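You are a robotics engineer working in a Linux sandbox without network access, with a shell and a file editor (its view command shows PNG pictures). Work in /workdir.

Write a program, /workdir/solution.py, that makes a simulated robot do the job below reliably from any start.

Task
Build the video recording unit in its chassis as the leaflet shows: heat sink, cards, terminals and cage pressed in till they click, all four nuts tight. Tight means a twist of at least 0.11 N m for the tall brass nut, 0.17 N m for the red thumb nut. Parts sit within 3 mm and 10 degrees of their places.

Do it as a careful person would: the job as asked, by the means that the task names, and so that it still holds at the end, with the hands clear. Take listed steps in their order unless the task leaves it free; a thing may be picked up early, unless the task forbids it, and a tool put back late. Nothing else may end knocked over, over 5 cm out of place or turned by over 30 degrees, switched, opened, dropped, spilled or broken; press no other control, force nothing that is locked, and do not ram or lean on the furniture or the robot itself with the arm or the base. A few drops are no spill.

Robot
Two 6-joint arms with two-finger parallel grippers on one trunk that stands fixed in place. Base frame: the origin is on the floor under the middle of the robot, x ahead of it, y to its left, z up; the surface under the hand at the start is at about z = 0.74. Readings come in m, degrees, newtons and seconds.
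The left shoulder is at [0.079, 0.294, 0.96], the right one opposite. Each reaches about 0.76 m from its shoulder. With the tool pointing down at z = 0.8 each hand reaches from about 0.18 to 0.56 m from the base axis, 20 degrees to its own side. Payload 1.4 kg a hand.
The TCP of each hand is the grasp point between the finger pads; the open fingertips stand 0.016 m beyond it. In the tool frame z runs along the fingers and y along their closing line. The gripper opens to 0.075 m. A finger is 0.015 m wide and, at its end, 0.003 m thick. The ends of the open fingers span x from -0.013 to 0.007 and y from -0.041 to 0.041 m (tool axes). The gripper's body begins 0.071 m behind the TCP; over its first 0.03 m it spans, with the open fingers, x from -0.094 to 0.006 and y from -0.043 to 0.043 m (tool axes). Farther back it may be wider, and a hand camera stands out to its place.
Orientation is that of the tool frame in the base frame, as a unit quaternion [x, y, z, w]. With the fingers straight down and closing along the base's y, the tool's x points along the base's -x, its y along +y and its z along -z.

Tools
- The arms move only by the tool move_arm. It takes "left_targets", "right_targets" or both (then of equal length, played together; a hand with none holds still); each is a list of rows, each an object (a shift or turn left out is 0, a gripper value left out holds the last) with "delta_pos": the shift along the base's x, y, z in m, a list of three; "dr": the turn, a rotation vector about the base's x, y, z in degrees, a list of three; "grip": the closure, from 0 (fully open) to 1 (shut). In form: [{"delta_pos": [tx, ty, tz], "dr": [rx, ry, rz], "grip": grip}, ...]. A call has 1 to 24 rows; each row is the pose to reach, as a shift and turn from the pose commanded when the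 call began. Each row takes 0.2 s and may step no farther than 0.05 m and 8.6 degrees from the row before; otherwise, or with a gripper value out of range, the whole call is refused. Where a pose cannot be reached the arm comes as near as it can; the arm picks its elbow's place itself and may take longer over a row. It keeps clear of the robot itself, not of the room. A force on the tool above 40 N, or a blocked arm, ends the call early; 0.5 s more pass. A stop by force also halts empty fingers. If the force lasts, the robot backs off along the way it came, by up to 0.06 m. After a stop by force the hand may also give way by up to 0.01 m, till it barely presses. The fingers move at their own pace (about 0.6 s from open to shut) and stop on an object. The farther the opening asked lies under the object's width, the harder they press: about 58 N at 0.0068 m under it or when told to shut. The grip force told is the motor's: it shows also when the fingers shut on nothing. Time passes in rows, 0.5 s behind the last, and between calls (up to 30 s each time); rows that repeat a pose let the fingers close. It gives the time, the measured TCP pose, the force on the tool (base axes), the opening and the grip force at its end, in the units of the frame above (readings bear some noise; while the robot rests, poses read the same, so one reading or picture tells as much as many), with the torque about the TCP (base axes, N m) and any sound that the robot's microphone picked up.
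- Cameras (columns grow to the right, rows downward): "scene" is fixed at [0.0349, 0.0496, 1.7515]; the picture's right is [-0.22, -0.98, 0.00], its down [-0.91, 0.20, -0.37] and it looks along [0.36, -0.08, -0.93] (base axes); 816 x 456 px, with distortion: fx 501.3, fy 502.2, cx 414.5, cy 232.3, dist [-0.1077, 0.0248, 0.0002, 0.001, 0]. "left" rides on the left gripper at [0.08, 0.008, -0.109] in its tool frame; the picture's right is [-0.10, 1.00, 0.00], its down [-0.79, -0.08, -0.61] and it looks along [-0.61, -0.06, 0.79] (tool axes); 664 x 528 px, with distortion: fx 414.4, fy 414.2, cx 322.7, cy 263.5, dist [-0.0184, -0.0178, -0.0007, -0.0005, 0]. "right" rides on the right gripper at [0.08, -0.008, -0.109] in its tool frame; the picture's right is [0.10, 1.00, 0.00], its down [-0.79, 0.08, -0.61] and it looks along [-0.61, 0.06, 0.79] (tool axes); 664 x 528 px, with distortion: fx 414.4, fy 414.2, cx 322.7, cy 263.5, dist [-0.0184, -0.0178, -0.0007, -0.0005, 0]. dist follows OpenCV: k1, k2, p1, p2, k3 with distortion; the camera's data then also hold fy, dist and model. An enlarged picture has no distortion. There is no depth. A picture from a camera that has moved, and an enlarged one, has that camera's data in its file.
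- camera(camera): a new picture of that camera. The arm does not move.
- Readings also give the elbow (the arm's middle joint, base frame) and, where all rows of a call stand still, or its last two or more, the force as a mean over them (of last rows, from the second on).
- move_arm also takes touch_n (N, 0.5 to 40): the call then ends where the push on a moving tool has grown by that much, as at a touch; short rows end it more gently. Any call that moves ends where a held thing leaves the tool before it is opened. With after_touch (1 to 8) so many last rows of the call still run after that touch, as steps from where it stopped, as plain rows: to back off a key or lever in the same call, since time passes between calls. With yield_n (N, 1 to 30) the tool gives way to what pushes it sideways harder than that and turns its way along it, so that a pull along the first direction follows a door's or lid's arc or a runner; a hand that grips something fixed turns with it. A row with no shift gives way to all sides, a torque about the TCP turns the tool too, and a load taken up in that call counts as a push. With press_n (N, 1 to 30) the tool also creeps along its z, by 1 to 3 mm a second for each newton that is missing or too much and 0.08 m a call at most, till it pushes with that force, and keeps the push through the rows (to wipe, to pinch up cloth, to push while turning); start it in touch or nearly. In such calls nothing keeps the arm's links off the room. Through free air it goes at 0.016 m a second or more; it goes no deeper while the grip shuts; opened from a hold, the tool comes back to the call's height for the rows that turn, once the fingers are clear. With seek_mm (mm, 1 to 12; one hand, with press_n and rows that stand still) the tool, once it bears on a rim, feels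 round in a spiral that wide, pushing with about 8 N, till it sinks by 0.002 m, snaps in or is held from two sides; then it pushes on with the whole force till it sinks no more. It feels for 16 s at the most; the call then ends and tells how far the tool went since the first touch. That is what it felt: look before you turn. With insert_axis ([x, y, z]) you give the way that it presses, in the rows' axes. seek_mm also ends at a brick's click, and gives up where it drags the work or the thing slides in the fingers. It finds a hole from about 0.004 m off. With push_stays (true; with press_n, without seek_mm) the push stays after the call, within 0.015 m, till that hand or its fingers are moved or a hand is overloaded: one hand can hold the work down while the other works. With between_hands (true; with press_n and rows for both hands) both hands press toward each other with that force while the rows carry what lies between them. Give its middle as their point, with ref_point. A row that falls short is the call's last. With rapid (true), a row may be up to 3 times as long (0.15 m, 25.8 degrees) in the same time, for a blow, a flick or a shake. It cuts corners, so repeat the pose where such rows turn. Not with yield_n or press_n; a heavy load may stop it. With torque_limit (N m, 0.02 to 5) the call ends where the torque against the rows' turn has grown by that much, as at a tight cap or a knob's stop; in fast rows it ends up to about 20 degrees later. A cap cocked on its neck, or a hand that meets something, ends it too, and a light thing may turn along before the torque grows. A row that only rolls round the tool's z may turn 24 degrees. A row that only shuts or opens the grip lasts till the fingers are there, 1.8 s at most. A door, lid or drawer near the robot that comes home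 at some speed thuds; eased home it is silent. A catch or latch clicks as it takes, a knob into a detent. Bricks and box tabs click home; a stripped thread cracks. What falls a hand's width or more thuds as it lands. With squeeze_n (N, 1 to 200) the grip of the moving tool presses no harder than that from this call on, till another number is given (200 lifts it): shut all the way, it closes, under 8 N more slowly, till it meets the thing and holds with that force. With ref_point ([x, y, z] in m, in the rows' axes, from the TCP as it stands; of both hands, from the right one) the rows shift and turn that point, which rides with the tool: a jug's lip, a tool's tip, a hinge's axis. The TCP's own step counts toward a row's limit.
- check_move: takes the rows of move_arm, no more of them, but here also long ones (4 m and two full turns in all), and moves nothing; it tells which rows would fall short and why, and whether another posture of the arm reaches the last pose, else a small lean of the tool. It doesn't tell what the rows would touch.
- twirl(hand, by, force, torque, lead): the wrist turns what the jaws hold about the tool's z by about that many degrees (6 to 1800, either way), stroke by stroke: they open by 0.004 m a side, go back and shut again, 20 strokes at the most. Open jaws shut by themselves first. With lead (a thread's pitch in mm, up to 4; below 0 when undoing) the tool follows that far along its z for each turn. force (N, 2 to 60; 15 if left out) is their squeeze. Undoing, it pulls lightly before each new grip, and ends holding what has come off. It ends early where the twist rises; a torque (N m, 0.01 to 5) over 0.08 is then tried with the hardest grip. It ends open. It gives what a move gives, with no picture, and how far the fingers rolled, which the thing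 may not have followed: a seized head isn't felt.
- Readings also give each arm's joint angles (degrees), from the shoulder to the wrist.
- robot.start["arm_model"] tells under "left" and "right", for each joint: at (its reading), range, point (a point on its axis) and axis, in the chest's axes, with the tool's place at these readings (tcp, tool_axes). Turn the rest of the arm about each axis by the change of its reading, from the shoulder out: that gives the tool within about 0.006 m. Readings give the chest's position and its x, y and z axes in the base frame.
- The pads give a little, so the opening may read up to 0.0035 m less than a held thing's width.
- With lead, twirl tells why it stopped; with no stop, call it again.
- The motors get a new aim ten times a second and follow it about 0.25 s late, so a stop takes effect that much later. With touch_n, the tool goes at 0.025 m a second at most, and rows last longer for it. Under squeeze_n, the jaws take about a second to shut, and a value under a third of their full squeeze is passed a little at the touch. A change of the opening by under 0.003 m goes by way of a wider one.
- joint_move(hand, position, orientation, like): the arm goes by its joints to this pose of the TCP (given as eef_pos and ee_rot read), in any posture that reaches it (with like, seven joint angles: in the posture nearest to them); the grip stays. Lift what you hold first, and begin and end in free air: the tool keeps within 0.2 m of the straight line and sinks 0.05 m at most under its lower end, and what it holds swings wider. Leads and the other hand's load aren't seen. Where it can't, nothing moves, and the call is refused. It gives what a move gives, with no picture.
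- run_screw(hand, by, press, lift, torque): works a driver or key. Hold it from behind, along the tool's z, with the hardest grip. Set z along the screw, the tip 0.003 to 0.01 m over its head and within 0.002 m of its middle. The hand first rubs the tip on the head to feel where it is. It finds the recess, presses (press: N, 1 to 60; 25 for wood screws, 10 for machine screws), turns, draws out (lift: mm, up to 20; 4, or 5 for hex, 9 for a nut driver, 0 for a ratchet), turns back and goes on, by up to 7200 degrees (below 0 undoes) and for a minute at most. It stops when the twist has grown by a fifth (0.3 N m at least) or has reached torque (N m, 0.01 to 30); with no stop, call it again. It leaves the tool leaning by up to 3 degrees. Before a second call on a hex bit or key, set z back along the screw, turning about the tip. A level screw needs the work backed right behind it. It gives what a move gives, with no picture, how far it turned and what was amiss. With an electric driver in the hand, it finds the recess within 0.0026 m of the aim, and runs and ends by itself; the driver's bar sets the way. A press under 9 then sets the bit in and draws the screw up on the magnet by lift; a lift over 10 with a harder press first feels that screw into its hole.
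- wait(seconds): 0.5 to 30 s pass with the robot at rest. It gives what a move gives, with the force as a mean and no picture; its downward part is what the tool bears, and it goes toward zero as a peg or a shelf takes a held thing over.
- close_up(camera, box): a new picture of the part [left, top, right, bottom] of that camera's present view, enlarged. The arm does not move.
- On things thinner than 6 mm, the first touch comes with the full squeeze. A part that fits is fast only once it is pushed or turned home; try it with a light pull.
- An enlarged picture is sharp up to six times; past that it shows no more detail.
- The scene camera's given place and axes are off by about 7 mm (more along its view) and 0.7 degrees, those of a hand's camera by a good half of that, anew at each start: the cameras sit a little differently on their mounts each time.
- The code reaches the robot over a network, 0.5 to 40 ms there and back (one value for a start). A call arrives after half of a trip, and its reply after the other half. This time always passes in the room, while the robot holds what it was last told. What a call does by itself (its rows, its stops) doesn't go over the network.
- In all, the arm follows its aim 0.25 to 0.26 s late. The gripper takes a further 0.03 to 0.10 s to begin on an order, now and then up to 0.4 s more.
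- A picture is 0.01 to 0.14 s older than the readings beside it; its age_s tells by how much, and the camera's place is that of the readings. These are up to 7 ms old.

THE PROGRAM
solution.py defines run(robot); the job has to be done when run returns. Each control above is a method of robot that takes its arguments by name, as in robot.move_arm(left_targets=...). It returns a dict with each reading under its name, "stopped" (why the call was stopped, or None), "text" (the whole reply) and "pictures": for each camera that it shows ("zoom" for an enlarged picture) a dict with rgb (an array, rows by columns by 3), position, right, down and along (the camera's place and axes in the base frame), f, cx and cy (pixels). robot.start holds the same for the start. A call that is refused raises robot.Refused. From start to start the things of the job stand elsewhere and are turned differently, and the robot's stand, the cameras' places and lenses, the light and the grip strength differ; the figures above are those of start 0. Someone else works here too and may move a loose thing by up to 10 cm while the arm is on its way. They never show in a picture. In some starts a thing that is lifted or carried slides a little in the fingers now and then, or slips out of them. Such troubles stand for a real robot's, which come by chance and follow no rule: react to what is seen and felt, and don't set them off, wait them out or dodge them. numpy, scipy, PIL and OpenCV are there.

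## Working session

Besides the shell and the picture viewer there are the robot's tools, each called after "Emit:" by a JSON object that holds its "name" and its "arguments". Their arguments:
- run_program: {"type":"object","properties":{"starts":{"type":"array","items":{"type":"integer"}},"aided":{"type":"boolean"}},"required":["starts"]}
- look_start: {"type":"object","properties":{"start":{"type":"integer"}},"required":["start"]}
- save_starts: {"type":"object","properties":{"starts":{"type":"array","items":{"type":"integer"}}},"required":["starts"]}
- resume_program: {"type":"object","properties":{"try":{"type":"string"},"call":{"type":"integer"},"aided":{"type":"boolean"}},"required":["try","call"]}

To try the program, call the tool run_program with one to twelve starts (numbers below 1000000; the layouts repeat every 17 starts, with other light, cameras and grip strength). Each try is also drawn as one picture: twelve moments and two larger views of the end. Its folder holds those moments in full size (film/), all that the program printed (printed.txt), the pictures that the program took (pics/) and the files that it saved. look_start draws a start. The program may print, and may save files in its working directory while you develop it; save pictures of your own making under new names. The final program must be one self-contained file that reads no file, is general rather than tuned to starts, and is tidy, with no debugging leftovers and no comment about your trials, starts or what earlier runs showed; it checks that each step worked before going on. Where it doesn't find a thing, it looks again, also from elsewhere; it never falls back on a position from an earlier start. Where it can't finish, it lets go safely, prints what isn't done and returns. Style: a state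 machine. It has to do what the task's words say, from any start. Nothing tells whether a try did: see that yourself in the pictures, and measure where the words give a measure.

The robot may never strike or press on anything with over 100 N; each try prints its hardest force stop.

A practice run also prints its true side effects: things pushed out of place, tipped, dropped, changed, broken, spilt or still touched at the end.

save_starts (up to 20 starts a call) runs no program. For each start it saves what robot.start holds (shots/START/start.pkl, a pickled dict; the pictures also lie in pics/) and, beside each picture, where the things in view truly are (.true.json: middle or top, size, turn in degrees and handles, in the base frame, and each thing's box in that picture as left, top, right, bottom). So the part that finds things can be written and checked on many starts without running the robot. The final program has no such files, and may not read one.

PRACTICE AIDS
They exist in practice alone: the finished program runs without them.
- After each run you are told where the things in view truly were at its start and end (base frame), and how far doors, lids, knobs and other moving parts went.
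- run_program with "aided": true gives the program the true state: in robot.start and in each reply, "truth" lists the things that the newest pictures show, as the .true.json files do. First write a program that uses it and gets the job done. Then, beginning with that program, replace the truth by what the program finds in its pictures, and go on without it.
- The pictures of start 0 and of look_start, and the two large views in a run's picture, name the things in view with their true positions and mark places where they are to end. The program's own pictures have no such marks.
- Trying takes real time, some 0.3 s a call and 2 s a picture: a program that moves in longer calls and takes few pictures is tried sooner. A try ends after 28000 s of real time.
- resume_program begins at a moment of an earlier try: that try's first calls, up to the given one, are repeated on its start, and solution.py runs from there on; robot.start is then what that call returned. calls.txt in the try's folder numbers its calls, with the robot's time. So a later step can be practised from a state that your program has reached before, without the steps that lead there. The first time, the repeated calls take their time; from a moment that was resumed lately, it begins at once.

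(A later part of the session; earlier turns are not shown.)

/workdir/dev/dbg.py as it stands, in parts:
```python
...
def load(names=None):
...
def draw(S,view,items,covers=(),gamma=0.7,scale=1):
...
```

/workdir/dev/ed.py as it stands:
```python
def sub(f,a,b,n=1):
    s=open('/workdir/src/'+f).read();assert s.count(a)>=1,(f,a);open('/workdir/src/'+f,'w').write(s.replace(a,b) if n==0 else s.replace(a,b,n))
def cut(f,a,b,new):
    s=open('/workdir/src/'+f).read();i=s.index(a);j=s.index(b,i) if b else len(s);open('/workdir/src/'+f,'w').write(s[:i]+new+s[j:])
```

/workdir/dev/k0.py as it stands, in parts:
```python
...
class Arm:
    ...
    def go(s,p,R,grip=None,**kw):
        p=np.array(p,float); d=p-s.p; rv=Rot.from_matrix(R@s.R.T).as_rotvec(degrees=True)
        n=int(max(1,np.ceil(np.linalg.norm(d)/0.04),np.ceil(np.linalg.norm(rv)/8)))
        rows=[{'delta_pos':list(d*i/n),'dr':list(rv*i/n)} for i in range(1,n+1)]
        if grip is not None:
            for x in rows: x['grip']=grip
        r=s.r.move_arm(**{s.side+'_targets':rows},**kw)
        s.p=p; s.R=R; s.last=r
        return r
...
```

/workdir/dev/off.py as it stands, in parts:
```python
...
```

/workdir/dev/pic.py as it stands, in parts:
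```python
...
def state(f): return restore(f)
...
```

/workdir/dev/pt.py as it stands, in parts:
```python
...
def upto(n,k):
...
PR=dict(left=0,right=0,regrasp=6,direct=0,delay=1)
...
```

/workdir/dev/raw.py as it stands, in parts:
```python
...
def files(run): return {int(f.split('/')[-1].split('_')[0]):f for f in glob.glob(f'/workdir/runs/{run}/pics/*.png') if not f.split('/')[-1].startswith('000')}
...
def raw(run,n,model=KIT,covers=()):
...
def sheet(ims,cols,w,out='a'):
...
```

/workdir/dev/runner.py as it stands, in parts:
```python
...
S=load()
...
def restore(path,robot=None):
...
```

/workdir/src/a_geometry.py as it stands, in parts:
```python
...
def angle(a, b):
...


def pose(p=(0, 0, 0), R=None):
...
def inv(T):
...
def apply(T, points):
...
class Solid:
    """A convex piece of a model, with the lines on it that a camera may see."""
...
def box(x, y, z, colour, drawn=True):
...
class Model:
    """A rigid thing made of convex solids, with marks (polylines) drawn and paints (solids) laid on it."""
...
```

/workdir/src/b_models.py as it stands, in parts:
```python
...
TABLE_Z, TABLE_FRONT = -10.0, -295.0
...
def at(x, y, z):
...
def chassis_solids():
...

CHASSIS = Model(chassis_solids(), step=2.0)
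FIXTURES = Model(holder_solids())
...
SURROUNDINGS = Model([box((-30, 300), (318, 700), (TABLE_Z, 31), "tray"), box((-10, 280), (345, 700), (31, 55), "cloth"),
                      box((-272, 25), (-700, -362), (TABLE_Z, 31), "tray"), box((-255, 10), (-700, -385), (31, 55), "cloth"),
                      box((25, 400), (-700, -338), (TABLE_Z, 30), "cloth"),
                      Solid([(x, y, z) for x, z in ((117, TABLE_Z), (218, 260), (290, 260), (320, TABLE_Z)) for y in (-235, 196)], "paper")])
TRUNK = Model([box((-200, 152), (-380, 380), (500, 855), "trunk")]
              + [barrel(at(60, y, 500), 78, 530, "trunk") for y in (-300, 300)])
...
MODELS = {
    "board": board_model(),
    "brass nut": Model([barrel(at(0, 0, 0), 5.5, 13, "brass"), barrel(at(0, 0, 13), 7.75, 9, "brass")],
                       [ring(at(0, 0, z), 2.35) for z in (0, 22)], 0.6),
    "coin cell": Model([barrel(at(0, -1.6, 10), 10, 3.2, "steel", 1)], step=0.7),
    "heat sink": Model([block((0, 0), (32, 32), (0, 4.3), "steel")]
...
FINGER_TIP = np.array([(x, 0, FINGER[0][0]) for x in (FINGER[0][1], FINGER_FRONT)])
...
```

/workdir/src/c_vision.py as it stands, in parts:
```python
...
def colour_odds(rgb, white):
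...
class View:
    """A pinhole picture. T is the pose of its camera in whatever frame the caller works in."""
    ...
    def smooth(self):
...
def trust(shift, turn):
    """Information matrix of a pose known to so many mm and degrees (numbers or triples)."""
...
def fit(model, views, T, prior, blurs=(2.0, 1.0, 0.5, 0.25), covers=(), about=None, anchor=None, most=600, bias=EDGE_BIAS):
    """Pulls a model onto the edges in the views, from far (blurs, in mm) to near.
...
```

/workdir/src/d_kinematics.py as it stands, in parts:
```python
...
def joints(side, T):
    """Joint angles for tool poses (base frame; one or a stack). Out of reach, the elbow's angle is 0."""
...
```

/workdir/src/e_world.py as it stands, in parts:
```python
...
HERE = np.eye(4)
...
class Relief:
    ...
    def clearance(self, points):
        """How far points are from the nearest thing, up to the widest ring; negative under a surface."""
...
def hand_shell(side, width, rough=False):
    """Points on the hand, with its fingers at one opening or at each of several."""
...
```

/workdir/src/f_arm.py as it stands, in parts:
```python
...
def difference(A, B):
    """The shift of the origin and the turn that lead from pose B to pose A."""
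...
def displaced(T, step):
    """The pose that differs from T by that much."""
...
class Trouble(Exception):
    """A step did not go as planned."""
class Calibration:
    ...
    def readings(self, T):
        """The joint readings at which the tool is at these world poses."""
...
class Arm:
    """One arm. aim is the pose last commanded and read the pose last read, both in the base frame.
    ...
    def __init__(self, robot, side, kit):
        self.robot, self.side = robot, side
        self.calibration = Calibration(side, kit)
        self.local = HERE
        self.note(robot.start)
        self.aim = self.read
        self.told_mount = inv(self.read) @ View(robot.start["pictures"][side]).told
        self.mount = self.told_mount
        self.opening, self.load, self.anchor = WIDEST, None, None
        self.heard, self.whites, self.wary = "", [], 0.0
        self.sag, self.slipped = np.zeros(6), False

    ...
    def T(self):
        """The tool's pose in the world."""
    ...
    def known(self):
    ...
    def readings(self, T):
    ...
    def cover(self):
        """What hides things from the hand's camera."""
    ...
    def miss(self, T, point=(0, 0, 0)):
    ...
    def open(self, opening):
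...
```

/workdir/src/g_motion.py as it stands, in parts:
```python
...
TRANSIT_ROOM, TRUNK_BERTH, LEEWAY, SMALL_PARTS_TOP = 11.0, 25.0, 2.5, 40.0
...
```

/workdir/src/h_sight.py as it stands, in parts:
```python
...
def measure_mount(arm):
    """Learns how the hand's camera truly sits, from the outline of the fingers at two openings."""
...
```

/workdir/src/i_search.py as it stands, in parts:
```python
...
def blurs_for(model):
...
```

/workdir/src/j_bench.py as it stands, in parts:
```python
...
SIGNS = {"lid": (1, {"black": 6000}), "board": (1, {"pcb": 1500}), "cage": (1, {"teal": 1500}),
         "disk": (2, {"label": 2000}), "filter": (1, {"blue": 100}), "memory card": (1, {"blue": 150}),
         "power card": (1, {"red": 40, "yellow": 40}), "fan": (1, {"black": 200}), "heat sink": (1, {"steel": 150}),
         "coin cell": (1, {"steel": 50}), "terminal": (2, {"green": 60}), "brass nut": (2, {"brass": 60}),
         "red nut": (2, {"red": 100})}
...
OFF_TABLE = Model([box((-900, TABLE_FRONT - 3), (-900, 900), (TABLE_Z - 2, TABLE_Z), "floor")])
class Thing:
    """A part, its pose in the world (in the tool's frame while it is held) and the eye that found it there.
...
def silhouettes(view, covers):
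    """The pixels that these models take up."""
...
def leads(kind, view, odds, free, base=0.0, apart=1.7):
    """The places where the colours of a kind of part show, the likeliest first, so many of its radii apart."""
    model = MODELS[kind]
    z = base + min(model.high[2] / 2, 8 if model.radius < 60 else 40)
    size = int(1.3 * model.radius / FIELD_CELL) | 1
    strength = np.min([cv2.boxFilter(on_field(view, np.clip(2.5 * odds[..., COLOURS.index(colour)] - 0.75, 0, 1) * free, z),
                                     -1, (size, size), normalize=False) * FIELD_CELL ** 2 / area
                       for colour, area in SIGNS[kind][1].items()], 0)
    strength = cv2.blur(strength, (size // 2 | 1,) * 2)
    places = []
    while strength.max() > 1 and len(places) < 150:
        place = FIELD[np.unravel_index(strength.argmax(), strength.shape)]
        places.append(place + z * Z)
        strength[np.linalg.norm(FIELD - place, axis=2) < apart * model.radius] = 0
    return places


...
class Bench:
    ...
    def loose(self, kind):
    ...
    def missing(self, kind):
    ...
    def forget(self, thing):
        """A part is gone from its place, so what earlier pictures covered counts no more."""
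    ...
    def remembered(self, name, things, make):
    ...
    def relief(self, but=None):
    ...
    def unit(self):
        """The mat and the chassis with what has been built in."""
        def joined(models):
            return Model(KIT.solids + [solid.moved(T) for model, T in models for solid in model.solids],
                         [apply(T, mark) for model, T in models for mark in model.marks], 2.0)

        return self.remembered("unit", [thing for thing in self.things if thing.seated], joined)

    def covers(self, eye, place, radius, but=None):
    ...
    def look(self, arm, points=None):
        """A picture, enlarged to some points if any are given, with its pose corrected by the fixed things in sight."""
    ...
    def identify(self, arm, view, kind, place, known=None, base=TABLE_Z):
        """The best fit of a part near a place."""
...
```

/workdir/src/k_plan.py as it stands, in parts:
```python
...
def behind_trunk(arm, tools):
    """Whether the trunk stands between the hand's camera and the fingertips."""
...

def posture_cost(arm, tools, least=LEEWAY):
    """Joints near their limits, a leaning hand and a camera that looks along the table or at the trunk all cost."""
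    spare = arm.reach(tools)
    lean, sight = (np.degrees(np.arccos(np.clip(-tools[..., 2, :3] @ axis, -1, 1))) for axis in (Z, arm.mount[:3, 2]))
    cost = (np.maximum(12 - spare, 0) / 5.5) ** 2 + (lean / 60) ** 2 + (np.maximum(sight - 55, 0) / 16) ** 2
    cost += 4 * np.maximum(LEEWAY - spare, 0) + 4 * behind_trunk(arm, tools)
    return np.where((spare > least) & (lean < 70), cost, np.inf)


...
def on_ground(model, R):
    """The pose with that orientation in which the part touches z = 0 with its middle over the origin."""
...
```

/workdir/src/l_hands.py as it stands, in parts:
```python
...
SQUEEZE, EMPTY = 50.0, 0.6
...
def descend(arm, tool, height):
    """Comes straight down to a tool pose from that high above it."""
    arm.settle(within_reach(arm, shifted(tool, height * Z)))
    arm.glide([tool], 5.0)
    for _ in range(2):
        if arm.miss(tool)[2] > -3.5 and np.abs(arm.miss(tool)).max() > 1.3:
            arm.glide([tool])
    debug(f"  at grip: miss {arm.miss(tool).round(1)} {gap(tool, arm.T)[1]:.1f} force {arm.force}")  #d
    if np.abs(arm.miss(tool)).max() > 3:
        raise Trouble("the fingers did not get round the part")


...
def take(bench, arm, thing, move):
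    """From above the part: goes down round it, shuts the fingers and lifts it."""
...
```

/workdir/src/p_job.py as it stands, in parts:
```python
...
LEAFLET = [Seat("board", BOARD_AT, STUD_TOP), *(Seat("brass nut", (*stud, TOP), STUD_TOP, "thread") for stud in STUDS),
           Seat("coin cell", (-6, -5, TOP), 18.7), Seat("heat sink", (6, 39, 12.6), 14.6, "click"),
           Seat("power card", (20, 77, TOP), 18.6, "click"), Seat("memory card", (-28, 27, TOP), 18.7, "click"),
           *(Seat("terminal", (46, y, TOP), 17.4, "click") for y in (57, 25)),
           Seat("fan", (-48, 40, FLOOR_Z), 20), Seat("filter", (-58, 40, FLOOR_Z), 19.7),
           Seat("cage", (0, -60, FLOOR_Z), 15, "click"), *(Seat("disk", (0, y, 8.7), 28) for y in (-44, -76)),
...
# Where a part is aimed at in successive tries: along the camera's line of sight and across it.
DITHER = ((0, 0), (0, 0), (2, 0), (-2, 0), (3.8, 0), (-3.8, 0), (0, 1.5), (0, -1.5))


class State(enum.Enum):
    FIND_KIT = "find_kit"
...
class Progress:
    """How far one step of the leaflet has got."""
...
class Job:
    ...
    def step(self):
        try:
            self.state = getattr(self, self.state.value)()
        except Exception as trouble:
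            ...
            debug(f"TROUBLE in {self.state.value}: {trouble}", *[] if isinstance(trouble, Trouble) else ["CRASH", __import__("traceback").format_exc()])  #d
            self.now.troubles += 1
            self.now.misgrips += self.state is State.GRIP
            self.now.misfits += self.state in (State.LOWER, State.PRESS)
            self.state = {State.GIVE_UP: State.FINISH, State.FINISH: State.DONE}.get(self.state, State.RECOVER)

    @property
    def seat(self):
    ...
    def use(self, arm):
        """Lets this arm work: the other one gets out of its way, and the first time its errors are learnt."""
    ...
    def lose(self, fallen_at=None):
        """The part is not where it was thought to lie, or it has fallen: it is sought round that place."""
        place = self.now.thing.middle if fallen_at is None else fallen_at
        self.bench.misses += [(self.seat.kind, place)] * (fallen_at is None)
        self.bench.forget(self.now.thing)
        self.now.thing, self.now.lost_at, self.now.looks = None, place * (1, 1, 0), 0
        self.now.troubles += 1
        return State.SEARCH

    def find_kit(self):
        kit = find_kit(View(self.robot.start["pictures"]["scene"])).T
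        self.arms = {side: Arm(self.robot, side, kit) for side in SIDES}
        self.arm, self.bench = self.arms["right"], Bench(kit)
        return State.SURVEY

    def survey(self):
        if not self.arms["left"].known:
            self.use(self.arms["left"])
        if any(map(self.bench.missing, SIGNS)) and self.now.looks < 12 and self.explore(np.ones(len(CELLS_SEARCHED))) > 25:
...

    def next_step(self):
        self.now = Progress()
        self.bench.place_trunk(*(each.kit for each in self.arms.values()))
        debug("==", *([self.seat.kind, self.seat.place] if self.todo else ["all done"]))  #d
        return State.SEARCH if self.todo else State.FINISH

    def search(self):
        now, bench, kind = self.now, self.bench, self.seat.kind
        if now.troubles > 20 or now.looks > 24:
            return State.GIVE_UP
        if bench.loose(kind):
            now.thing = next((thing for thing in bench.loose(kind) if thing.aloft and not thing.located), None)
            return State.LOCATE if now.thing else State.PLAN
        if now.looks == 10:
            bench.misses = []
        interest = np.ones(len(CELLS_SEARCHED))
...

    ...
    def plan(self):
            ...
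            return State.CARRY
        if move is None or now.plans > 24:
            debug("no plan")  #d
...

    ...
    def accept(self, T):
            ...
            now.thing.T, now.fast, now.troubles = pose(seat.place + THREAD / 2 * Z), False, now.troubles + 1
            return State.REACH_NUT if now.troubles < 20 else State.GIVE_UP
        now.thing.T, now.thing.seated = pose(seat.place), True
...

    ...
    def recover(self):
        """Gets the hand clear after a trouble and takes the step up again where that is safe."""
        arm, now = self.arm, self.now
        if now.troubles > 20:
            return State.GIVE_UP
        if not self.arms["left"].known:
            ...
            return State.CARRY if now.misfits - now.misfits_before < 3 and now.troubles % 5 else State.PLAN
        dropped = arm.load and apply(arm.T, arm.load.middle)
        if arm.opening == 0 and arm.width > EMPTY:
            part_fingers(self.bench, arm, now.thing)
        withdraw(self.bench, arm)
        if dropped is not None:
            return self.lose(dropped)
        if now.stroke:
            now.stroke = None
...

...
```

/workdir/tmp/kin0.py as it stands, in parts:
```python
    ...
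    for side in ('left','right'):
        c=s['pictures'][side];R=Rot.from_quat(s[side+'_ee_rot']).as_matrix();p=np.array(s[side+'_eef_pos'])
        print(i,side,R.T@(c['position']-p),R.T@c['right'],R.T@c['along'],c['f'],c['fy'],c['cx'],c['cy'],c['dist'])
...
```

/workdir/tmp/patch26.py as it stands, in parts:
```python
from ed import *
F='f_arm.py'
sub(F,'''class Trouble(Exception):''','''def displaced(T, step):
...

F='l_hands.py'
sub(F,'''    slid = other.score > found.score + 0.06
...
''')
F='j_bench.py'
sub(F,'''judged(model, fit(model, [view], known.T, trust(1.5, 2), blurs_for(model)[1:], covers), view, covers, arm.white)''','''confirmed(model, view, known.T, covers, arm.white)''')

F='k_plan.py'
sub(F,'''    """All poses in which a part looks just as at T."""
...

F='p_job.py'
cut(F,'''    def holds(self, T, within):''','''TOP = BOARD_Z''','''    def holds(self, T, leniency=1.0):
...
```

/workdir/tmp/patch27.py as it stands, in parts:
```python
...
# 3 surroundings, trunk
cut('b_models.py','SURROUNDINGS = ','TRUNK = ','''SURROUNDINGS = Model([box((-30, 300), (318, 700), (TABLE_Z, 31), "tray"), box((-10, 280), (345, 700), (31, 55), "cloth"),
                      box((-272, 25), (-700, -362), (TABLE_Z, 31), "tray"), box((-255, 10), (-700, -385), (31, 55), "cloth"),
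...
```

```bash
cd /workdir; cp -r src tmp/src_bak10; PYTHONPATH=dev python - <<'E'
from ed import *
# setbacks
sub('f_arm.py','''        self.heard, self.whites, self.wary = "", [], 0.0
''','''        self.heard, self.whites, self.wary, self.setbacks = "", [], 0.0, []
''',1)
sub('k_plan.py','''def posture_cost(arm, tools, least=LEEWAY):
''','''def setback_cost(arm, tools):
    """Tool poses cost the more, the more alike they are to those at which the arm has had trouble in this step."""
    return sum(weight * (np.linalg.norm(tools[..., :3, 3] - T[:3, 3], axis=-1) < 45)
               * (0.25 + 0.75 * np.exp(4 * ((tools[..., :3, :3] * T[:3, :3]).sum((-2, -1)) - 3))) for T, weight in arm.setbacks)


def posture_cost(arm, tools, least=LEEWAY):
''',1)
sub('k_plan.py','''+ 4 * behind_trunk(arm, tools)
''','''+ 4 * behind_trunk(arm, tools) + setback_cost(arm, tools)
''',1)
sub('p_job.py','''            self.now.troubles += 1
            self.now.misgrips += self.state is State.GRIP
            self.now.misfits += self.state in (State.LOWER, State.PRESS)
            self.state = {State.GIVE_UP: State.FINISH, State.FINISH: State.DONE}.get(self.state, State.RECOVER)
''','''            self.note_trouble()
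            self.state = {State.GIVE_UP: State.FINISH, State.FINISH: State.DONE}.get(self.state, State.RECOVER)

    def note_trouble(self):
        """Counts a trouble and marks the tool pose that it came with, so that later plans try other ways."""
        now, move = self.now, self.now.move
        now.troubles += 1
        now.misgrips += self.state is State.GRIP
        now.misfits += self.state in (State.LOWER, State.PRESS)
        if self.state in (State.APPROACH, State.GRIP):
            self.arms[move.side].setbacks.append((move.start @ move.pick, 2.5))
        if self.state in (State.CARRY, State.ALIGN, State.LOWER, State.PRESS):
            self.arm.setbacks.append((move.end @ move.grip, 0.6))
''',1)
sub('p_job.py','''        self.now = Progress()
        self.bench.place_trunk''','''        self.now = Progress()
        for arm in self.arms.values():
            arm.setbacks = []
        self.bench.place_trunk''',1)
# both arms are calibrated while the chassis is open
sub('p_job.py','''    def survey(self):
''','''    def survey(self):
        """Finds the loose parts, and learns both arms' errors while the chassis is still open."""
''',1)
sub('p_job.py','''            return State.SURVEY
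        return State.NEXT_STEP
''','''            return State.SURVEY
        if not self.arms["right"].known:
            self.use(self.arms["right"])
        return State.NEXT_STEP
''',1)
sub('j_bench.py','''        """The mat and the chassis with what has been built in."""
''','''        """The mat and the chassis with what has been built in and is not under the lid."""
''',1)
sub('j_bench.py','''        return self.remembered("unit", [thing for thing in self.things if thing.seated], joined)
''','''        seated = [thing for thing in self.things if thing.seated]
        return self.remembered("unit", [thing for thing in seated if thing.kind in ("lid", "red nut")] or seated, joined)
''',1)
# lost parts
sub('p_job.py','''        """The part is not where it was thought to lie, or it has fallen: it is sought round that place."""
        place = self.now.thing.middle if fallen_at is None else fallen_at
        self.bench.misses += [(self.seat.kind, place)] * (fallen_at is None)
        self.bench.forget(self.now.thing)
        self.now.thing, self.now.lost_at, self.now.looks = None, place * (1, 1, 0), 0
        self.now.troubles += 1
        return State.SEARCH
''','''        """The part is not where it was thought to lie, or it has fallen: it is sought round that place.
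        After a mere guess of the search, that search just goes on."""
        now, thing = self.now, self.now.thing
        place = thing.middle if fallen_at is None else fallen_at
        self.bench.misses += [(thing.kind, place)] * (fallen_at is None)
        if thing.aloft and thing.eye is not None and not thing.located:
            self.bench.things.remove(thing)
        else:
            self.bench.forget(thing)
            now.lost_at, now.looks = place * (1, 1, 0), 0
        now.thing, now.troubles = None, now.troubles + 1
        return State.SEARCH
''',1)
sub('p_job.py','''    def search(self):
        now, bench, kind = self.now, self.bench, self.seat.kind
        if now.troubles > 20 or now.looks > 24:
            return State.GIVE_UP
        if bench.loose(kind):
''','''    def search(self):
        """Looks for the part if none of its kind is known. A lost one is sought for a while before its twin is taken."""
        now, bench, kind = self.now, self.bench, self.seat.kind
        if max(now.troubles, now.looks) > PATIENCE:
            return State.GIVE_UP
        if bench.loose(kind) and (now.lost_at is None or not bench.missing(kind) or now.looks > 4):
''',1)
sub('p_job.py','''        if now.looks == 10:
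''','''        if now.looks % 12 == 10:
''',1)
sub('p_job.py','''now.plans > 24:''','''now.plans > PATIENCE + 6:''',1)
sub('p_job.py','''if now.troubles < 20 else''','''if now.troubles < PATIENCE else''',1)
sub('p_job.py','''        if now.troubles > 20:
''','''        if now.troubles > PATIENCE:
''',1)
sub('p_job.py','''(0, 1.5), (0, -1.5))
''','''(0, 1.5), (0, -1.5))
# How many troubles, or looks for a missing part, one step may take.
PATIENCE = 30
''',1)
sub('p_job.py','''        dropped = arm.load and apply(arm.T, arm.load.middle)
        if arm.opening == 0 and arm.width > EMPTY:
''','''        dropped = arm.load and apply(arm.T, arm.load.middle)
        if arm.load and np.linalg.norm(dropped - self.seat.place - arm.load.model.middle) < self.seat.depth + 12:
            now.thing, dropped = Thing(self.seat.kind, pose(self.seat.place), aloft=True), None
            now.thing.doubts = 1
            self.bench.things.append(now.thing)
        if arm.opening == 0 and arm.width > EMPTY:
''',1)
sub('p_job.py','''        """Gets the hand clear after a trouble and takes the step up again where that is safe."""
''','''        """Gets the hand clear after a trouble and takes the step up again where that is safe.
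        A part that has left the fingers at its seat may have gone in."""
''',1)
sub('l_hands.py','''raise Trouble("the fingers did not get round the part")''','''raise Trouble(f"the fingers stopped {(-arm.miss(tool)).round().astype(int).tolist()} mm off their place round the part")''',1)
# paper looks like steel
sub('j_bench.py','''    """The places where the colours of a kind of part show, the likeliest first, so many of its radii apart."""
    model = MODELS[kind]
''','''    """The places where the colours of a kind of part show, the likeliest first, so many of its radii apart.
    Paper looks like steel, so that colour counts for nothing wherever the leaflet may stand."""
    model = MODELS[kind]
    if "steel" in SIGNS[kind][1]:
        free = free & ~silhouettes(view, [(LEAFLET_ZONE, HERE)])
''',1)
sub('b_models.py','''                      box((25, 400), (-700, -338), (TABLE_Z, 30), "cloth"),
                      Solid([(x, y, z) for x, z in ((117, TABLE_Z), (218, 260), (290, 260), (320, TABLE_Z)) for y in (-235, 196)], "paper")])
''','''                      box((25, 400), (-700, -338), (TABLE_Z, 30), "cloth"), leaflet_solid(-235, 196)])
LEAFLET_ZONE = Model([leaflet_solid(-305, 222)])
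''',1)
sub('b_models.py','''CHASSIS = Model(chassis_solids()''','''def leaflet_solid(*ends):
    return Solid([(x, y, z) for x, z in ((117, TABLE_Z), (218, 260), (290, 260), (320, TABLE_Z)) for y in ends], "paper")


CHASSIS = Model(chassis_solids()''',1)
E
python tmp/r156.py; cat dev/pt.py
```

```text
mount 0.8351957114828529 [ 1.68 -0.06 -4.62  0.19  0.17  0.1 ]
  register 0.67 n333 shift 23.8 miss [ 1.8 20.2 11.6  4.1 -4.8 -1.3] 
983 0.6693501406109018 1 1
  register 0.68 n250 shift 2.8 miss [-2.5  0.1  0.2  0.  -0.2  0.3] 
985 0.6789147786871708 2 2
  register 0.68 n279 shift 1.8 miss [ 1.8  0.1  1.3  0.2  0.  -0. ] 
988 0.6816629055367504 3 3
  register 0.67 n303 shift 1.6 miss [ 0.5  0.8 -0.8  0.2  0.1  0.1] 
990 0.6730566974295228 4 4
  register 0.69 n258 shift 1.4 miss [-0.5  0.8 -0.3 -0.  -0.   0.1] 
993 0.6896109561677822 5 5
  register 0.68 n259 shift 1.3 miss [-0.6  0.1  0.8 -0.  -0.   0.2] 
995 0.6799972685283314 5 6
"""Offline planner test: pt.py 0,1,2 [kinds] [v]"""
import sys; sys.path.insert(0,'/workdir/dev')
from off import *
from builtins import print
def bench_of(n):
    f=f'runs/012_start{n}/end.pkl'
    if not os.path.exists(f): f=sorted(glob.glob(f'runs/019_start{n}/states/*next_step.pkl'))[0]
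    job=restore(f);b=job.bench;T,K=truth(n)
    for a in job.arms.values(): a.wary=0
    for t in list(b.things):
        if t.kind!='red nut' and t.kind not in KEPT_IN.values() and min([verdict(S,t.kind,t.T,x,K)[0] for x in T if KIND.get(x['name'])==t.kind],default=0)>25: b.things.remove(t)
    if n==3: b.things.append(Thing('red nut',pose((-281,-148,-10)),None))
    if n==13: b.things.append(Thing('red nut',pose((-272,-200,-10)),None))
    return job,b,K
def upto(n,k):
    job,b,K=bench_of(n)
    for seat in LEAFLET[:k]:
        if b.loose(seat.kind): th=b.loose(seat.kind)[0];th.T=pose(seat.place);th.seated=True
    return job,b
PR=dict(left=0,right=0,regrasp=6,direct=0,delay=1)
if __name__=='__main__':
    only=sys.argv[2].split(',') if len(sys.argv)>2 and sys.argv[2] else None;V=len(sys.argv)>3
    S.debug=lambda *a:out.append(' '.join(map(str,a)).replace('np.float64','').replace('  ','')) if V else None
    for n in map(int,sys.argv[1].split(',')):
        job,b,K=bench_of(n);rng=np.random.default_rng(0);t0=time.time();line=[]
        for i,seat in enumerate(LEAFLET):
            kind=seat.kind
            if not b.loose(kind): line.append(kind[:4]+'?');continue
            th=b.loose(kind)[0];out=[];worst=0
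            for k in range(6 if not only or str(i) in only else 0):
                c,m=plan(b,job.arms,th,seat,dict(PR,delay=1+4*k),rng);worst=max(worst,c)
                if m is None: out.append('FAIL at %s up %s'%(th.middle.round(),th.T[2,:3]));break
                A,E=m.start@m.pick,m.end@m.grip
                out.append('%.0f%s w%d %d>%d%s'%(c,m.side[0]+('~%d'%angle(m.end[:3,2],Z) if m.onto=='seat' and kind not in ROUND and angle(m.end[:3,2],Z)%90>1 else ''),m.width,angle(A[:3,2],-Z),angle(E[:3,2],-Z),(' e%d/%d s%d'%(job.arms[m.side].readings(A)[2],job.arms[m.side].readings(E)[2],angle((E@job.arms[m.side].mount)[:3,2],-Z)))+(' ask%d'%angle(m.pick[:3,1],m.grip[:3,1]))*(angle(m.pick[:3,1],m.grip[:3,1])>1)+('' if m.onto=='seat' else ' '+m.onto[:4]+str(m.end[:2,3].round()))))
                if m.onto=='seat': break
                th.T=m.rest
            th.T=pose(seat.place);th.seated=True
            if out and (worst>float(os.environ.get('OVER',9)) or only): line.append(f'{i}'+kind[:4]+'['+'; '.join(out)+']')
        print('==',n,(K-(560,-13,750)).round()[:2],*line,'%.0fs'%(time.time()-t0),flush=True)
```

```bash
cd /workdir; PYTHONPATH=dev python - <<'E'
from ed import *
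sub('p_job.py','< self.seat.depth + 12:','< self.seat.depth + 30:',1)
E
cat > tmp/r159.py <<'E'
import sys; sys.path.insert(0,'/workdir/dev')
from pt import *
S.debug=lambda *a:None
job,b=upto(6,8);th=b.loose('terminal')[0];m=MODELS['terminal']
# lies on its side, top toward +x
R=np.array([[0,0,1],[0,-1,0],[1,0,0.]]).T; R=np.c_[Z,np.cross(X,Z),X]
th.T=pose((-226,-291,0))@on_ground(m,R);print(th.middle,np.linalg.det(R))
for a in job.arms.values(): a.setbacks=[];a.sag=np.zeros(6)
rng=np.random.default_rng(0)
for k in range(7):
    t0=time.time();c,mv=plan(b,job.arms,th,LEAFLET[8],dict(PR,delay=5,left=.7),rng)
    A=mv.start@mv.pick;sh=hand_shell(mv.side,mv.width+8)
    P=apply(A,sh[:,:3]);cl=b.relief().clearance(P);far=sh[:,2]<-25;i=np.where(far,cl,99).argmin()
    print(k,'%.1f'%c,mv.side,mv.width,'lean %.0f>%.0f'%(angle(A[:3,2],-Z),angle((mv.end@mv.grip)[:3,2],-Z)),mv.onto,mv.end[:3,3].round(),'tips',apply(A,FINGER_TIP)[:,2].round(1),'far clearance',cl[i].round(1),sh[i,:3],P[i].round(),'q',job.arms[mv.side].readings(A).round(),'%.0fs'%(time.time()-t0))
    job.arms[mv.side].setbacks.append((A,2.5))
E
python tmp/r159.py
cat > tmp/r156b.py <<'E'
import sys; sys.path.insert(0,'/workdir/dev')
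from raw import *
S.debug=lambda *a:None
run='035_start156';F=files(run)
for n in [k for k in sorted(F) if k<60 and 'zoom' not in F[k]][2:9]:
    v,white,sc,side=raw(run,n)
    odds=colour_odds(v.smooth(),white);free=~silhouettes(v,[(OFF_TABLE,HERE),(CHASSIS,HERE),(SURROUNDINGS,HERE)])
    new=leads('heat sink',v,odds,free);z=S.LEAFLET_ZONE;S.LEAFLET_ZONE=CHASSIS;old=leads('heat sink',v,odds,free);S.LEAFLET_ZONE=z
    print(n,'%.2f'%sc,'old',[p[:2].round().tolist() for p in old if p[0]>80],'new',[p[:2].round().tolist() for p in new if p[0]>80])
E
python tmp/r156b.py
```

```text
[-226.   -291.      4.92] 1.0
0 11.1 right 24 lean 33>57 seat [46. 25. 12.] tips [1.7 7.8] far clearance 6.2 [-94.  16. -47.] [-107. -275.    6.] q [-2. 52. 83. 79.  0.  1.] 2s
1 13.6 right 24 lean 33>57 seat [46. 25. 12.] tips [1.7 7.8] far clearance 6.2 [-94.  16. -47.] [-107. -275.    6.] q [-2. 52. 83. 79.  0.  1.] 1s
2 16.1 right 24 lean 33>57 seat [46. 25. 12.] tips [1.7 7.8] far clearance 6.2 [-94.  16. -47.] [-107. -275.    6.] q [-2. 52. 83. 79.  0.  1.] 1s
3 18.6 right 24 lean 33>57 seat [46. 25. 12.] tips [1.7 7.8] far clearance 6.2 [-94.  16. -47.] [-107. -275.    6.] q [-2. 52. 83. 79.  0.  1.] 1s
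4 21.1 right 24 lean 33>57 seat [46. 25. 12.] tips [1.7 7.8] far clearance 6.2 [-94.  16. -47.] [-107. -275.    6.] q [-2. 52. 83. 79.  0.  1.] 3s
5 23.6 right 24 lean 33>57 seat [46. 25. 12.] tips [1.7 7.8] far clearance 6.2 [-94.  16. -47.] [-107. -275.    6.] q [-2. 52. 83. 79.  0.  1.] 3s
6 24.6 right 24 lean 12>12 ground [-236.  147.    5.] tips [6.1 3.8] far clearance 8.5 [  95.11  -19.5  -108.98] [-342. -310.  108.] q [ -2.  11. 132.  26.   1.  -0.] 4s
13 0.61 old [] new []
25 0.54 old [[115.0, 312.0], [148.0, 205.0]] new [[115.0, 312.0]]
32 0.28 old [] new []
35 0.53 old [] new []
42 0.32 old [] new []
55 0.24 old [] new []
59 0.18 old [] new []
```

```bash
cd /workdir; PYTHONPATH=dev python - <<'E'
from ed import *
sub('p_job.py','(move.start @ move.pick, 2.5))','(move.start @ move.pick, 1.5 + now.misgrips))',1)
E
cat > tmp/r159b.py <<'E'
import sys; sys.path.insert(0,'/workdir/dev')
from raw import *
from pt import upto
S.debug=print
run='035_start159';F=files(run)
def pic(f):
    p=json.load(open(f[:-3]+'json'));p['rgb']=np.array(Image.open(f).convert('RGB'));return p
st=pickle.load(open('/workdir/shots/6/start.pkl','rb'))
kit=find_kit(View(pic(f'/workdir/runs/{run}/pics/000_scene.png'))).T
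class R:
    start=st; k=0
    def close_up(s,**a): s.k+=1; return {'pictures':{'zoom':pic(F[(463,465)[s.k-1]])}}
arm=Arm(R(),'right',kit)
def op(o): arm.width=o
arm.open=op
print('mount',measure_mount(arm),difference(arm.mount,arm.told_mount))
job,b=upto(6,8);th=b.loose('terminal')[0];m=MODELS['terminal']
ims=[]
for n in (467,470,472,474,615,626,634,645,656,659,662):
    vs=[View(pic(F[n]))]+([View(pic(F[n+1]))] if n>=474 else []);arm.read=vs[0].told@inv(arm.told_mount);arm.q=joints('right',arm.read)
    arm.width=18 if n==626 else 75
    arm.picture=lambda points=None:vs[0 if points is None else -1]
    if n==634: th.T=pose((-226,-291,0))@on_ground(m,np.c_[Z,np.cross(X,Z),X])
    v,sc=b.look(arm,None if len(vs)==1 else 1)
    print(n,sc,arm.T[:3,3],arm.q.round())
    if n>=634:
        f=b.identify(arm,v,'terminal',th.middle,th);g=fit(m,[v],f.T,trust(20,2),blurs_for(m)[2:],[],bias=0)
        print('    ',f.score,apply(f.T,m.middle),'sized',apply(g.T,m.middle),g.score)
    if n in(634,656,659): ims.append((draw(S,vs[0],[(b.unit(),HERE)]+[(t.model,t.T) for t in b.things if not t.seated]+arm.cover(),arm.cover()),str(n)))
sheet(ims,3,620)
E
python tmp/r159b.py
```

```text
mount 0.826924886171462 [-3.15 -4.37  0.33 -0.03 -0.02 -0.25]
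  register 0.49 n437 shift 23.7 miss [ 9.2  3.7  6.1 -0.8 -1.8  2.3] 
467 0.48577149906052647 [-76.25 -96.56 203.63] [ 29.  33.  54.  84.   3. -27.]
  register 0.50 n436 shift 3.4 miss [-2.1 -0.4 -0.2 -0.4  0.4  0. ] 
470 0.5014447320036106 [ -45.64 -140.29  170.62] [  17.   17.   89.   55.   20. -105.]
  register 0.52 n386 shift 2.9 miss [-0.3  0.3 -1.7 -0.4 -0.6 -0.2] 
472 0.5166374182025286 [-200.11  -80.65  175.13] [ 29.  -1. 107.  50.  11.  43.]
  register 0.65 n379 shift 4.1 miss [-0.5 -6.  -1.5  0.4 -0.1  0.1] 
474 0.6546363957744629 [-271.87  -24.72   88.6 ] [ 70.  51.  65.  93. -23. -11.]
  register 0.74 n427 shift 2.2 miss [ 2.   1.6 -2.4 -0.3 -0.9 -0.1] 
615 0.7351176012729655 [-271.94  173.5    35.14] [ 67.  45.  74.  35.   8. -13.]
  register 0.80 n153 shift 2.4 miss [-1.9  4.3  0.7  0.7  0.4  0.1] 
626 0.7967785252346552 [-226.43 -281.05   30.36] [  6.  12. 128.  44. -22.  99.]
  register 0.73 n204 shift 1.7 miss [ 1.9  1.7  1.2 -0.2  0.6 -0.1] 
634 0.7290115337490657 [-208.57 -292.33   91.63] [-2. 44. 79. 92.  0.  1.]Traceback (most recent call last):
  File "/workdir/tmp/r159b.py", line 27, in <module>
    f=b.identify(arm,v,'terminal',th.middle,th);g=fit(m,[v],f.T,trust(20,2),blurs_for(m)[2:],[],bias=0)
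  File "/workdir/src/j_bench.py", line 175, in identify
    if known and known.located:
                 ^^^^^^^^^^^^^
AttributeError: 'Thing' object has no attribute 'located'
```

View /workdir/tmp/a.png

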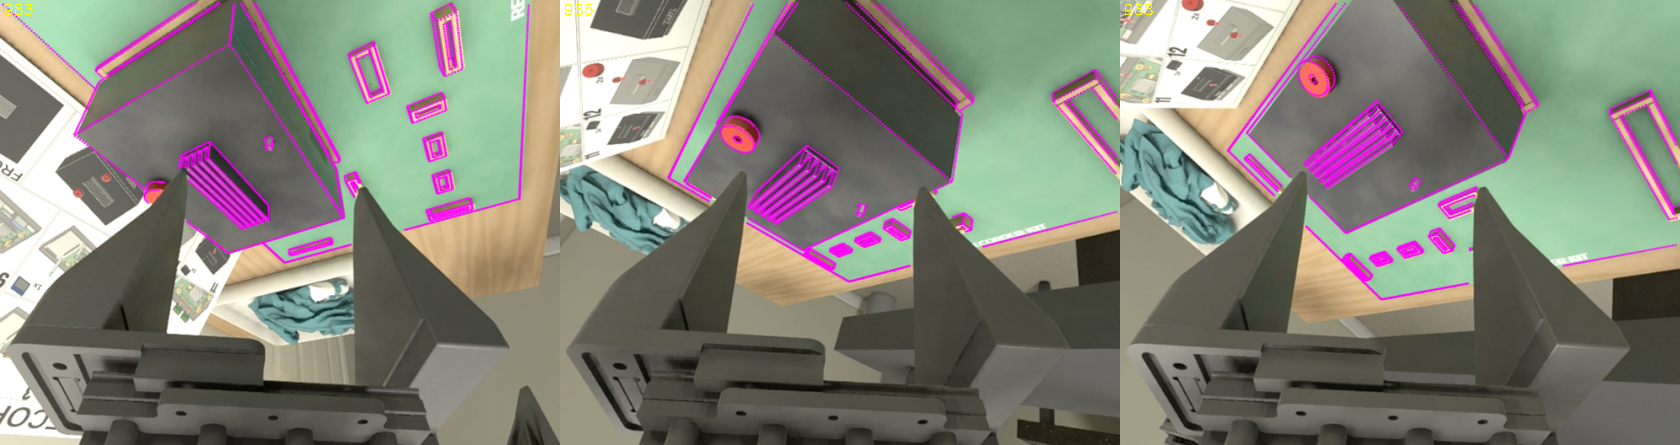

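```bash
cd /workdir; sed -i "s/^ims=\[\]/ims=[];th.located=False/" tmp/r159b.py; python tmp/r159b.py | tail -14
```

```text
634 0.7290115337490657 [-208.57 -292.33   91.63] [-2. 44. 79. 92.  0.  1.]
     0.88363717638921 [-226.51 -290.74    4.93] sized [-226.5  -290.77    5.72] 0.8841355213250538
  register 0.74 n227 shift 1.5 miss [ 2.   0.4  0.3 -0.1  1.  -0.1] 
645 0.7350964871693932 [-209.46 -291.28   89.68] [-2. 44. 80. 92.  0.  1.]
     0.8880313095201912 [-226.45 -290.84    4.94] sized [-226.41 -290.9     6.13] 0.8860931938208201
  register 0.75 n322 shift 1.5 miss [ 0.5  1.  -0.1 -0.4  0.   0.3] 
656 0.7520974648403184 [-213.2  -302.29  142.96] [-17.  24.  91.  88.  11.  30.]
     0.8947207047125908 [-226.29 -290.9     4.92] sized [-226.26 -290.9     5.01] 0.8951787252353032
  register 0.71 n357 shift 1.5 miss [-2.3 -3.3 -0.2  1.1 -0.5  0.1] 
659 0.706675158721606 [-271.71 -260.17  129.79] [ -5. -23. 132.  60.   3.  57.]
     0.7885844510637752 [-226.2  -291.49    4.93] sized [-226.56 -291.24    5.51] 0.7942778381596339
  register 0.73 n216 shift 1.3 miss [ 1.4  0.6  1.1 -0.4  0.6 -0.2] 
662 0.7333516601430864 [-210.83 -289.25   92.85] [-1. 42. 80. 91.  0.  2.]
     0.8878158064372424 [-226.41 -290.79    4.94] sized [-226.36 -290.87    6.2 ] 0.8892149211760456
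```

View /workdir/tmp/a.png

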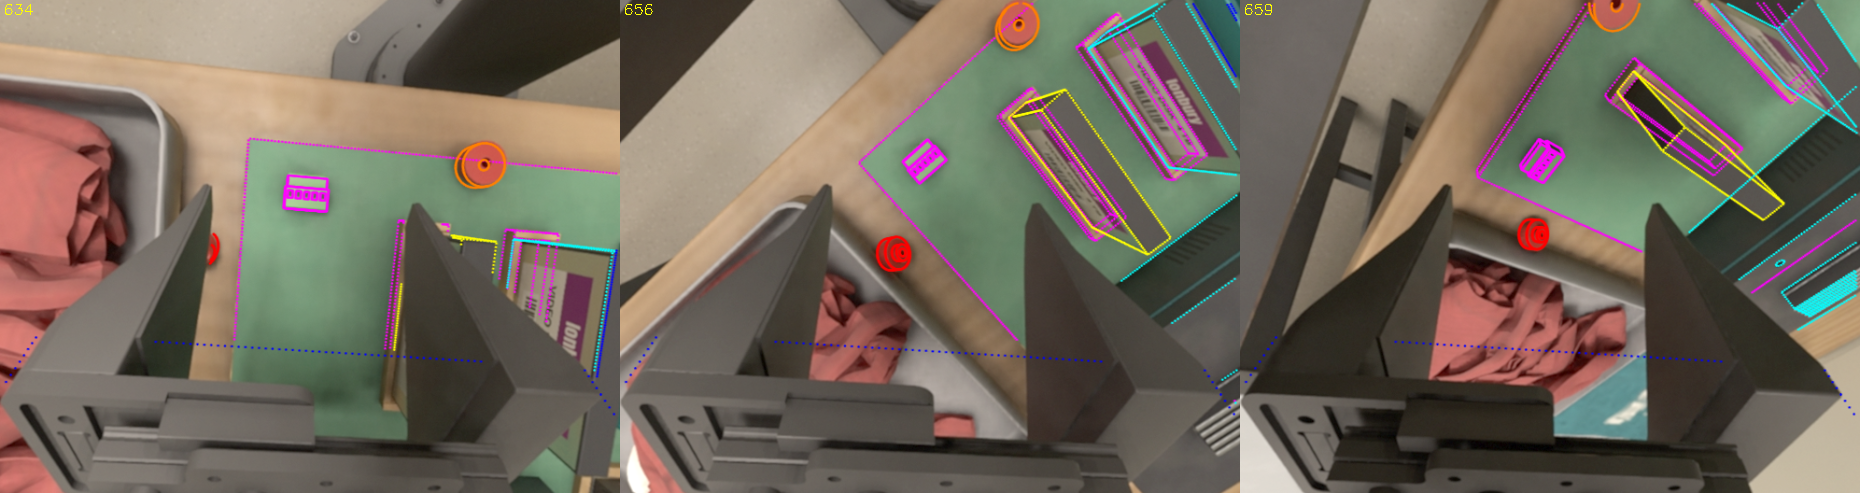

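```bash
cd /workdir; for f in runs/02[3-9]*/debug.txt runs/03*/debug.txt; do awk -v r=${f:5:12} '/ == /{k=$4} / plan [0-9]/{p=$0; ok=0; split($8,l,">"); if(l[1]>=24 && l[1]<=40 && l[1]+l[2]>=86 && l[1]+l[2]<=94) {ok=1; q=$5" "$6" "$8" "$11$12$13$14}} /at grip/{if(ok){s=$0; sub(/.*at grip: /,"",s); print r,$1,k,q,s; ok=0}}' $f; done | sed 's/  */ /g' | head -40
```

```text
025_start3/d 270 brass left w16 33>57 [-34.227.8.]> miss [-0.1 -0.2 -1. ] 0.2 force [-1.1 -1. 1.4]
025_start3/d 465 power left w42 33>57 [-226.388.-5.]> miss [ 0.5 0.4 -1.9] 0.1 force [-0.6 0.6 1.4]
025_start3/d 603 fan left w40 39>48 [-114.175.5.]> miss [0.7 0.1 0. ] 0.1 force [ 0.3 -0.7 1. ]
025_start3/d 631 fan left w40 33>54 [-130.204.5.]> miss [-0.9 -0.3 0.1] 0.1 force [ 0.1 0.4 -1.5]
025_start3/d 674 fan left w40 39>48 [-121.233.5.]> miss [ 0.2 0.1 -0.5] 0.4 force [ 0.5 1.1 -0.8]
025_start3/d 698 fan left w40 33>54 [-239.250.5.]> miss [0.4 0.1 0.6] 0.3 force [0. 0.1 0.5]
026_start0/d 464 fan right w40 36>51 [-282.-116.-5.]> miss [ 0. -1.2 1.1] 0.3 force [ 0.2 -0.5 0. ]
026_start10/ 273 power left w42 33>57 [-246.357.-5.]> miss [ 1. 0.8 -0.3] 0.6 force [-0.8 0.4 0.3]
026_start10/ 401 terminal left w24 33>57 [-134.385.-5.]> miss [ 0.9 0.6 -1.6] 0.3 force [-1. -0.7 1. ]
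026_start11/ 350 terminal left w24 36>51 [-227.-23.5.]> miss [ 0.5 -1.1 -0.1] 0.3 force [0.6 0.8 0.6]
026_start11/ 421 terminal left w24 36>54 [-209.135.5.]> miss [ 0.9 -0.8 0.3] 0.4 force [-0.9 1.4 0. ]
026_start12/ 291 power left w42 33>57 [-214.213.5.]> miss [ 0.6 -0.4 -0.6] 0.3 force [-0.7 0. 0.2]
026_start12/ 398 terminal left w10 36>51 [-219.334.-1.]> miss [-0.5 0. -0.8] 0.5 force [ 0.3 -1.1 1.2]
026_start12/ 421 terminal left w10 33>57 [-92.112.12.]> miss [ 0.7 -1.1 -0.6] 0.3 force [-0.9 0.9 -0.6]
026_start13/ 799 terminal left w24 33>57 [-135.314.-5.]> miss [-0.3 0.4 -0. ] 0.2 force [-0.4 0.5 1.9]
026_start14/ 371 power left w42 33>57 [-208.373.-5.]> miss [0.4 0.4 0.4] 0.1 force [-0.2 -0.2 1. ]
026_start2/d 330 heat left w32 38>51 [-99.304.6.]> miss [-0. -0.6 -0.3] 0.2 force [ 0.5 -0.6 0.6]
026_start2/d 1095 power left w42 30>60 card[-217.379.-5.] miss [-0.1 0.3 0.1] 0.3 force [-0.2 0.2 1.6]
026_start2/d 3589 terminal right w24 36>54 [-222.112.5.]> miss [0.1 0.9 1.1] 0.5 force [-0.5 -0.5 1.3]
026_start2/d 3753 terminal right w24 36>54 [-211.106.5.]> miss [ 0.1 -0.4 0.3] 0.3 force [ 0. -1.3 0.6]
026_start5/d 317 power left w42 33>57 [-111.230.5.]> miss [ 0.9 -0.7 0.2] 0.4 force [ 0.2 -0.7 0.2]
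026_start7/d 426 terminal left w24 33>57 [-192.359.-5.]> miss [-0.1 0.4 -1. ] 0.2 force [-1.3 -1.3 0.6]
027_start15/ 734 power left w42 36>54 [-137.285.5.]> miss [-0.1 0.4 0.6] 0.1 force [-1.3 1.2 2. ]
027_start16/ 756 power left w42 33>57 [-252.380.-5.]> miss [ 0.5 0.3 -0.6] 0.4 force [-0.9 -1.1 0.2]
027_start22/ 684 power left w42 33>57 [-215.232.5.]> miss [ 0.1 -0.5 -0.9] 0.2 force [0. 1. 2.2]
027_start23/ 696 terminal left w24 33>57 [-215.152.5.]> miss [ 0.5 0.4 -1. ] 0.2 force [-0.3 1.2 1.4]
027_start23/ 1219 red right w24 39>51 [-78.-210.12.] miss [ 0.2 0.3 -0.1] 0.3 force [-1.2 0.2 0.7]
027_start24/ 420 terminal left w24 33>57 [-115.322.-5.]> miss [0.4 0.4 0.2] 0.3 force [-0.1 -0.5 1.4]
027_start3/d 342 brass left w16 33>57 [-25.250.8.]> miss [0.7 0.6 0.5] 0.3 force [-1. 0. 0.4]
027_start30/ 661 terminal left w24 33>57 [-139.315.-5.]> miss [ 0.7 0.5 -0.1] 0.1 force [ 0.7 0.6 -1.1]
027_start8/d 547 power left w42 33>57 [-248.196.5.]> miss [-0.3 -0.1 -0.2] 0.2 force [-0.6 0.3 0.5]
028_start64/ 255 power left w42 30>60 [-100.245.5.]> miss [ 0.9 0.5 -0.1] 0.3 force [-1. 0.6 -0.4]
029_start68/ 654 fan right w40 39>48 [-283.-117.-5.]> miss [ 0.1 0.3 -0.6] 0.4 force [ 0.8 0.6 -0.2]
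029_start71/ 270 brass left w16 33>57 [-35.253.8.]> miss [-0.1 0.6 -0.2] 0.3 force [-1. 0.8 1.5]
029_start73/ 529 power left w42 33>57 [-128.400.-5.]> miss [ 0.3 0.9 -0.6] 0.1 force [-1.6 -1.6 1.7]
029_start74/ 568 terminal left w24 33>57 [-188.400.-5.]> miss [-0.1 0.2 -1.9] 0.2 force [ 0.4 -0.5 2. ]
029_start75/ 630 terminal left w24 33>57 [-255.358.-5.]> miss [ 0.2 1. -1.2] 0.4 force [-0.5 0.4 1.4]
029_start78/ 422 power left w42 33>57 [-232.375.-5.]> miss [-0.3 -0.4 -0.3] 0.2 force [0.3 0.6 0.2]
029_start78/ 528 terminal left w24 33>57 [-80.321.-5.]> miss [ 1.6 0.4 -0.1] 0.4 force [-0.6 -0.3 0.7]
029_start79/ 637 terminal left w24 33>57 [-220.180.5.]> miss [ 1.3 -0.1 0.2] 0.3 force [-0.7 0.5 0.5]
```

```bash
cd /workdir; cat > tmp/dry.py <<'E'
import sys; sys.path.insert(0,'/workdir/dev')
from off import *
from builtins import print
S.debug=lambda *a:print(*a) if 'TROUBLE' in str(a[0]) or 'plan ' in str(a[0]) else None
class Fake:
    Refused=RuntimeError
    def reply(s):
        r={'stopped':None,'text':''}
        for side,a in s.job.arms.items():
            T=s.T[side];r.update({side+'_eef_pos':T[:3,3]/1000,side+'_ee_rot':Rotation.from_matrix(T[:3,:3]).as_quat(),side+'_width':s.w[side]/1000,side+'_force':[0,0,0],side+'_moment':[0,0,0],side+'_gripper_force':0})
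        return r
    def wait(s,**k): return s.reply()
    def move_arm(s,**k):
        for side in s.T:
            if side+'_targets' in k:
                row=k[side+'_targets'][-1];s.T[side]=displaced(s.T[side],np.r_[np.array(row['delta_pos'])*1000,row['dr']]);s.w[side]=75*(1-row['grip'])
        return s.reply()
    def pic(s,side):
        C=s.T[side]@s.job.arms[side].told_mount
        return dict(rgb=np.full((528,664,3),(90,140,100),np.uint8),position=C[:3,3]/1000,right=C[:3,0],down=C[:3,1],along=C[:3,2],f=414.,cx=322.,cy=263.)
    def camera(s,camera): return {'pictures':{camera:s.pic(camera)}}
    def close_up(s,camera,box): return {'pictures':{'zoom':s.pic(camera)}}
def go(path,n,prep):
    f=Fake();job=f.job=restore(path,f);f.T={k:a.aim for k,a in job.arms.items()}
    for a in job.arms.values(): a.setbacks=[]
    prep(job);f.w={k:a.width for k,a in job.arms.items()};seq=[]
    for _ in range(n):
        if job.state is State.DONE: break
        seq.append(job.state.value+str(job.now.looks));job.step()
    print(*seq)
def slip(job): job.arm.width=0
go('runs/034_start138/states/0429_recover.pkl',16,slip)
def guess(job):
    job.bench.things.remove(job.bench.loose('heat sink')[0]);job.now.lost_at=at(0,150,0);job.now.looks=3
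    job.bench.things.append(Thing('heat sink',pose((0,0,20)),at(0,0,300),True))
go('runs/034_start139/states/0398_search.pkl',5,guess)
def surv(job): job.state=State.SURVEY;job.now.looks=12;print('right known',job.arms['right'].known)
go('runs/034_start139/states/0038_next_step.pkl',5,surv)
E
time python tmp/dry.py 2>&1 | cut -c1-400 | tail -40
```

```text
recover0 locate0 search0 search1 search2 search3 search4 search5 search6 search7 search8 search9 search10 search11 search12 search13
search3 locate3 search3 search4 search5
right known False
TROUBLE in survey: the right camera does not find the kit
plan 2.1 left w18 lean 15>15 onto seat [ 32. 230.  16.] > [10. 35. 10.]
survey12 recover12 search12 plan12 approach12
real	0m16.890s
user	0m29.807s
sys	0m0.179s
```

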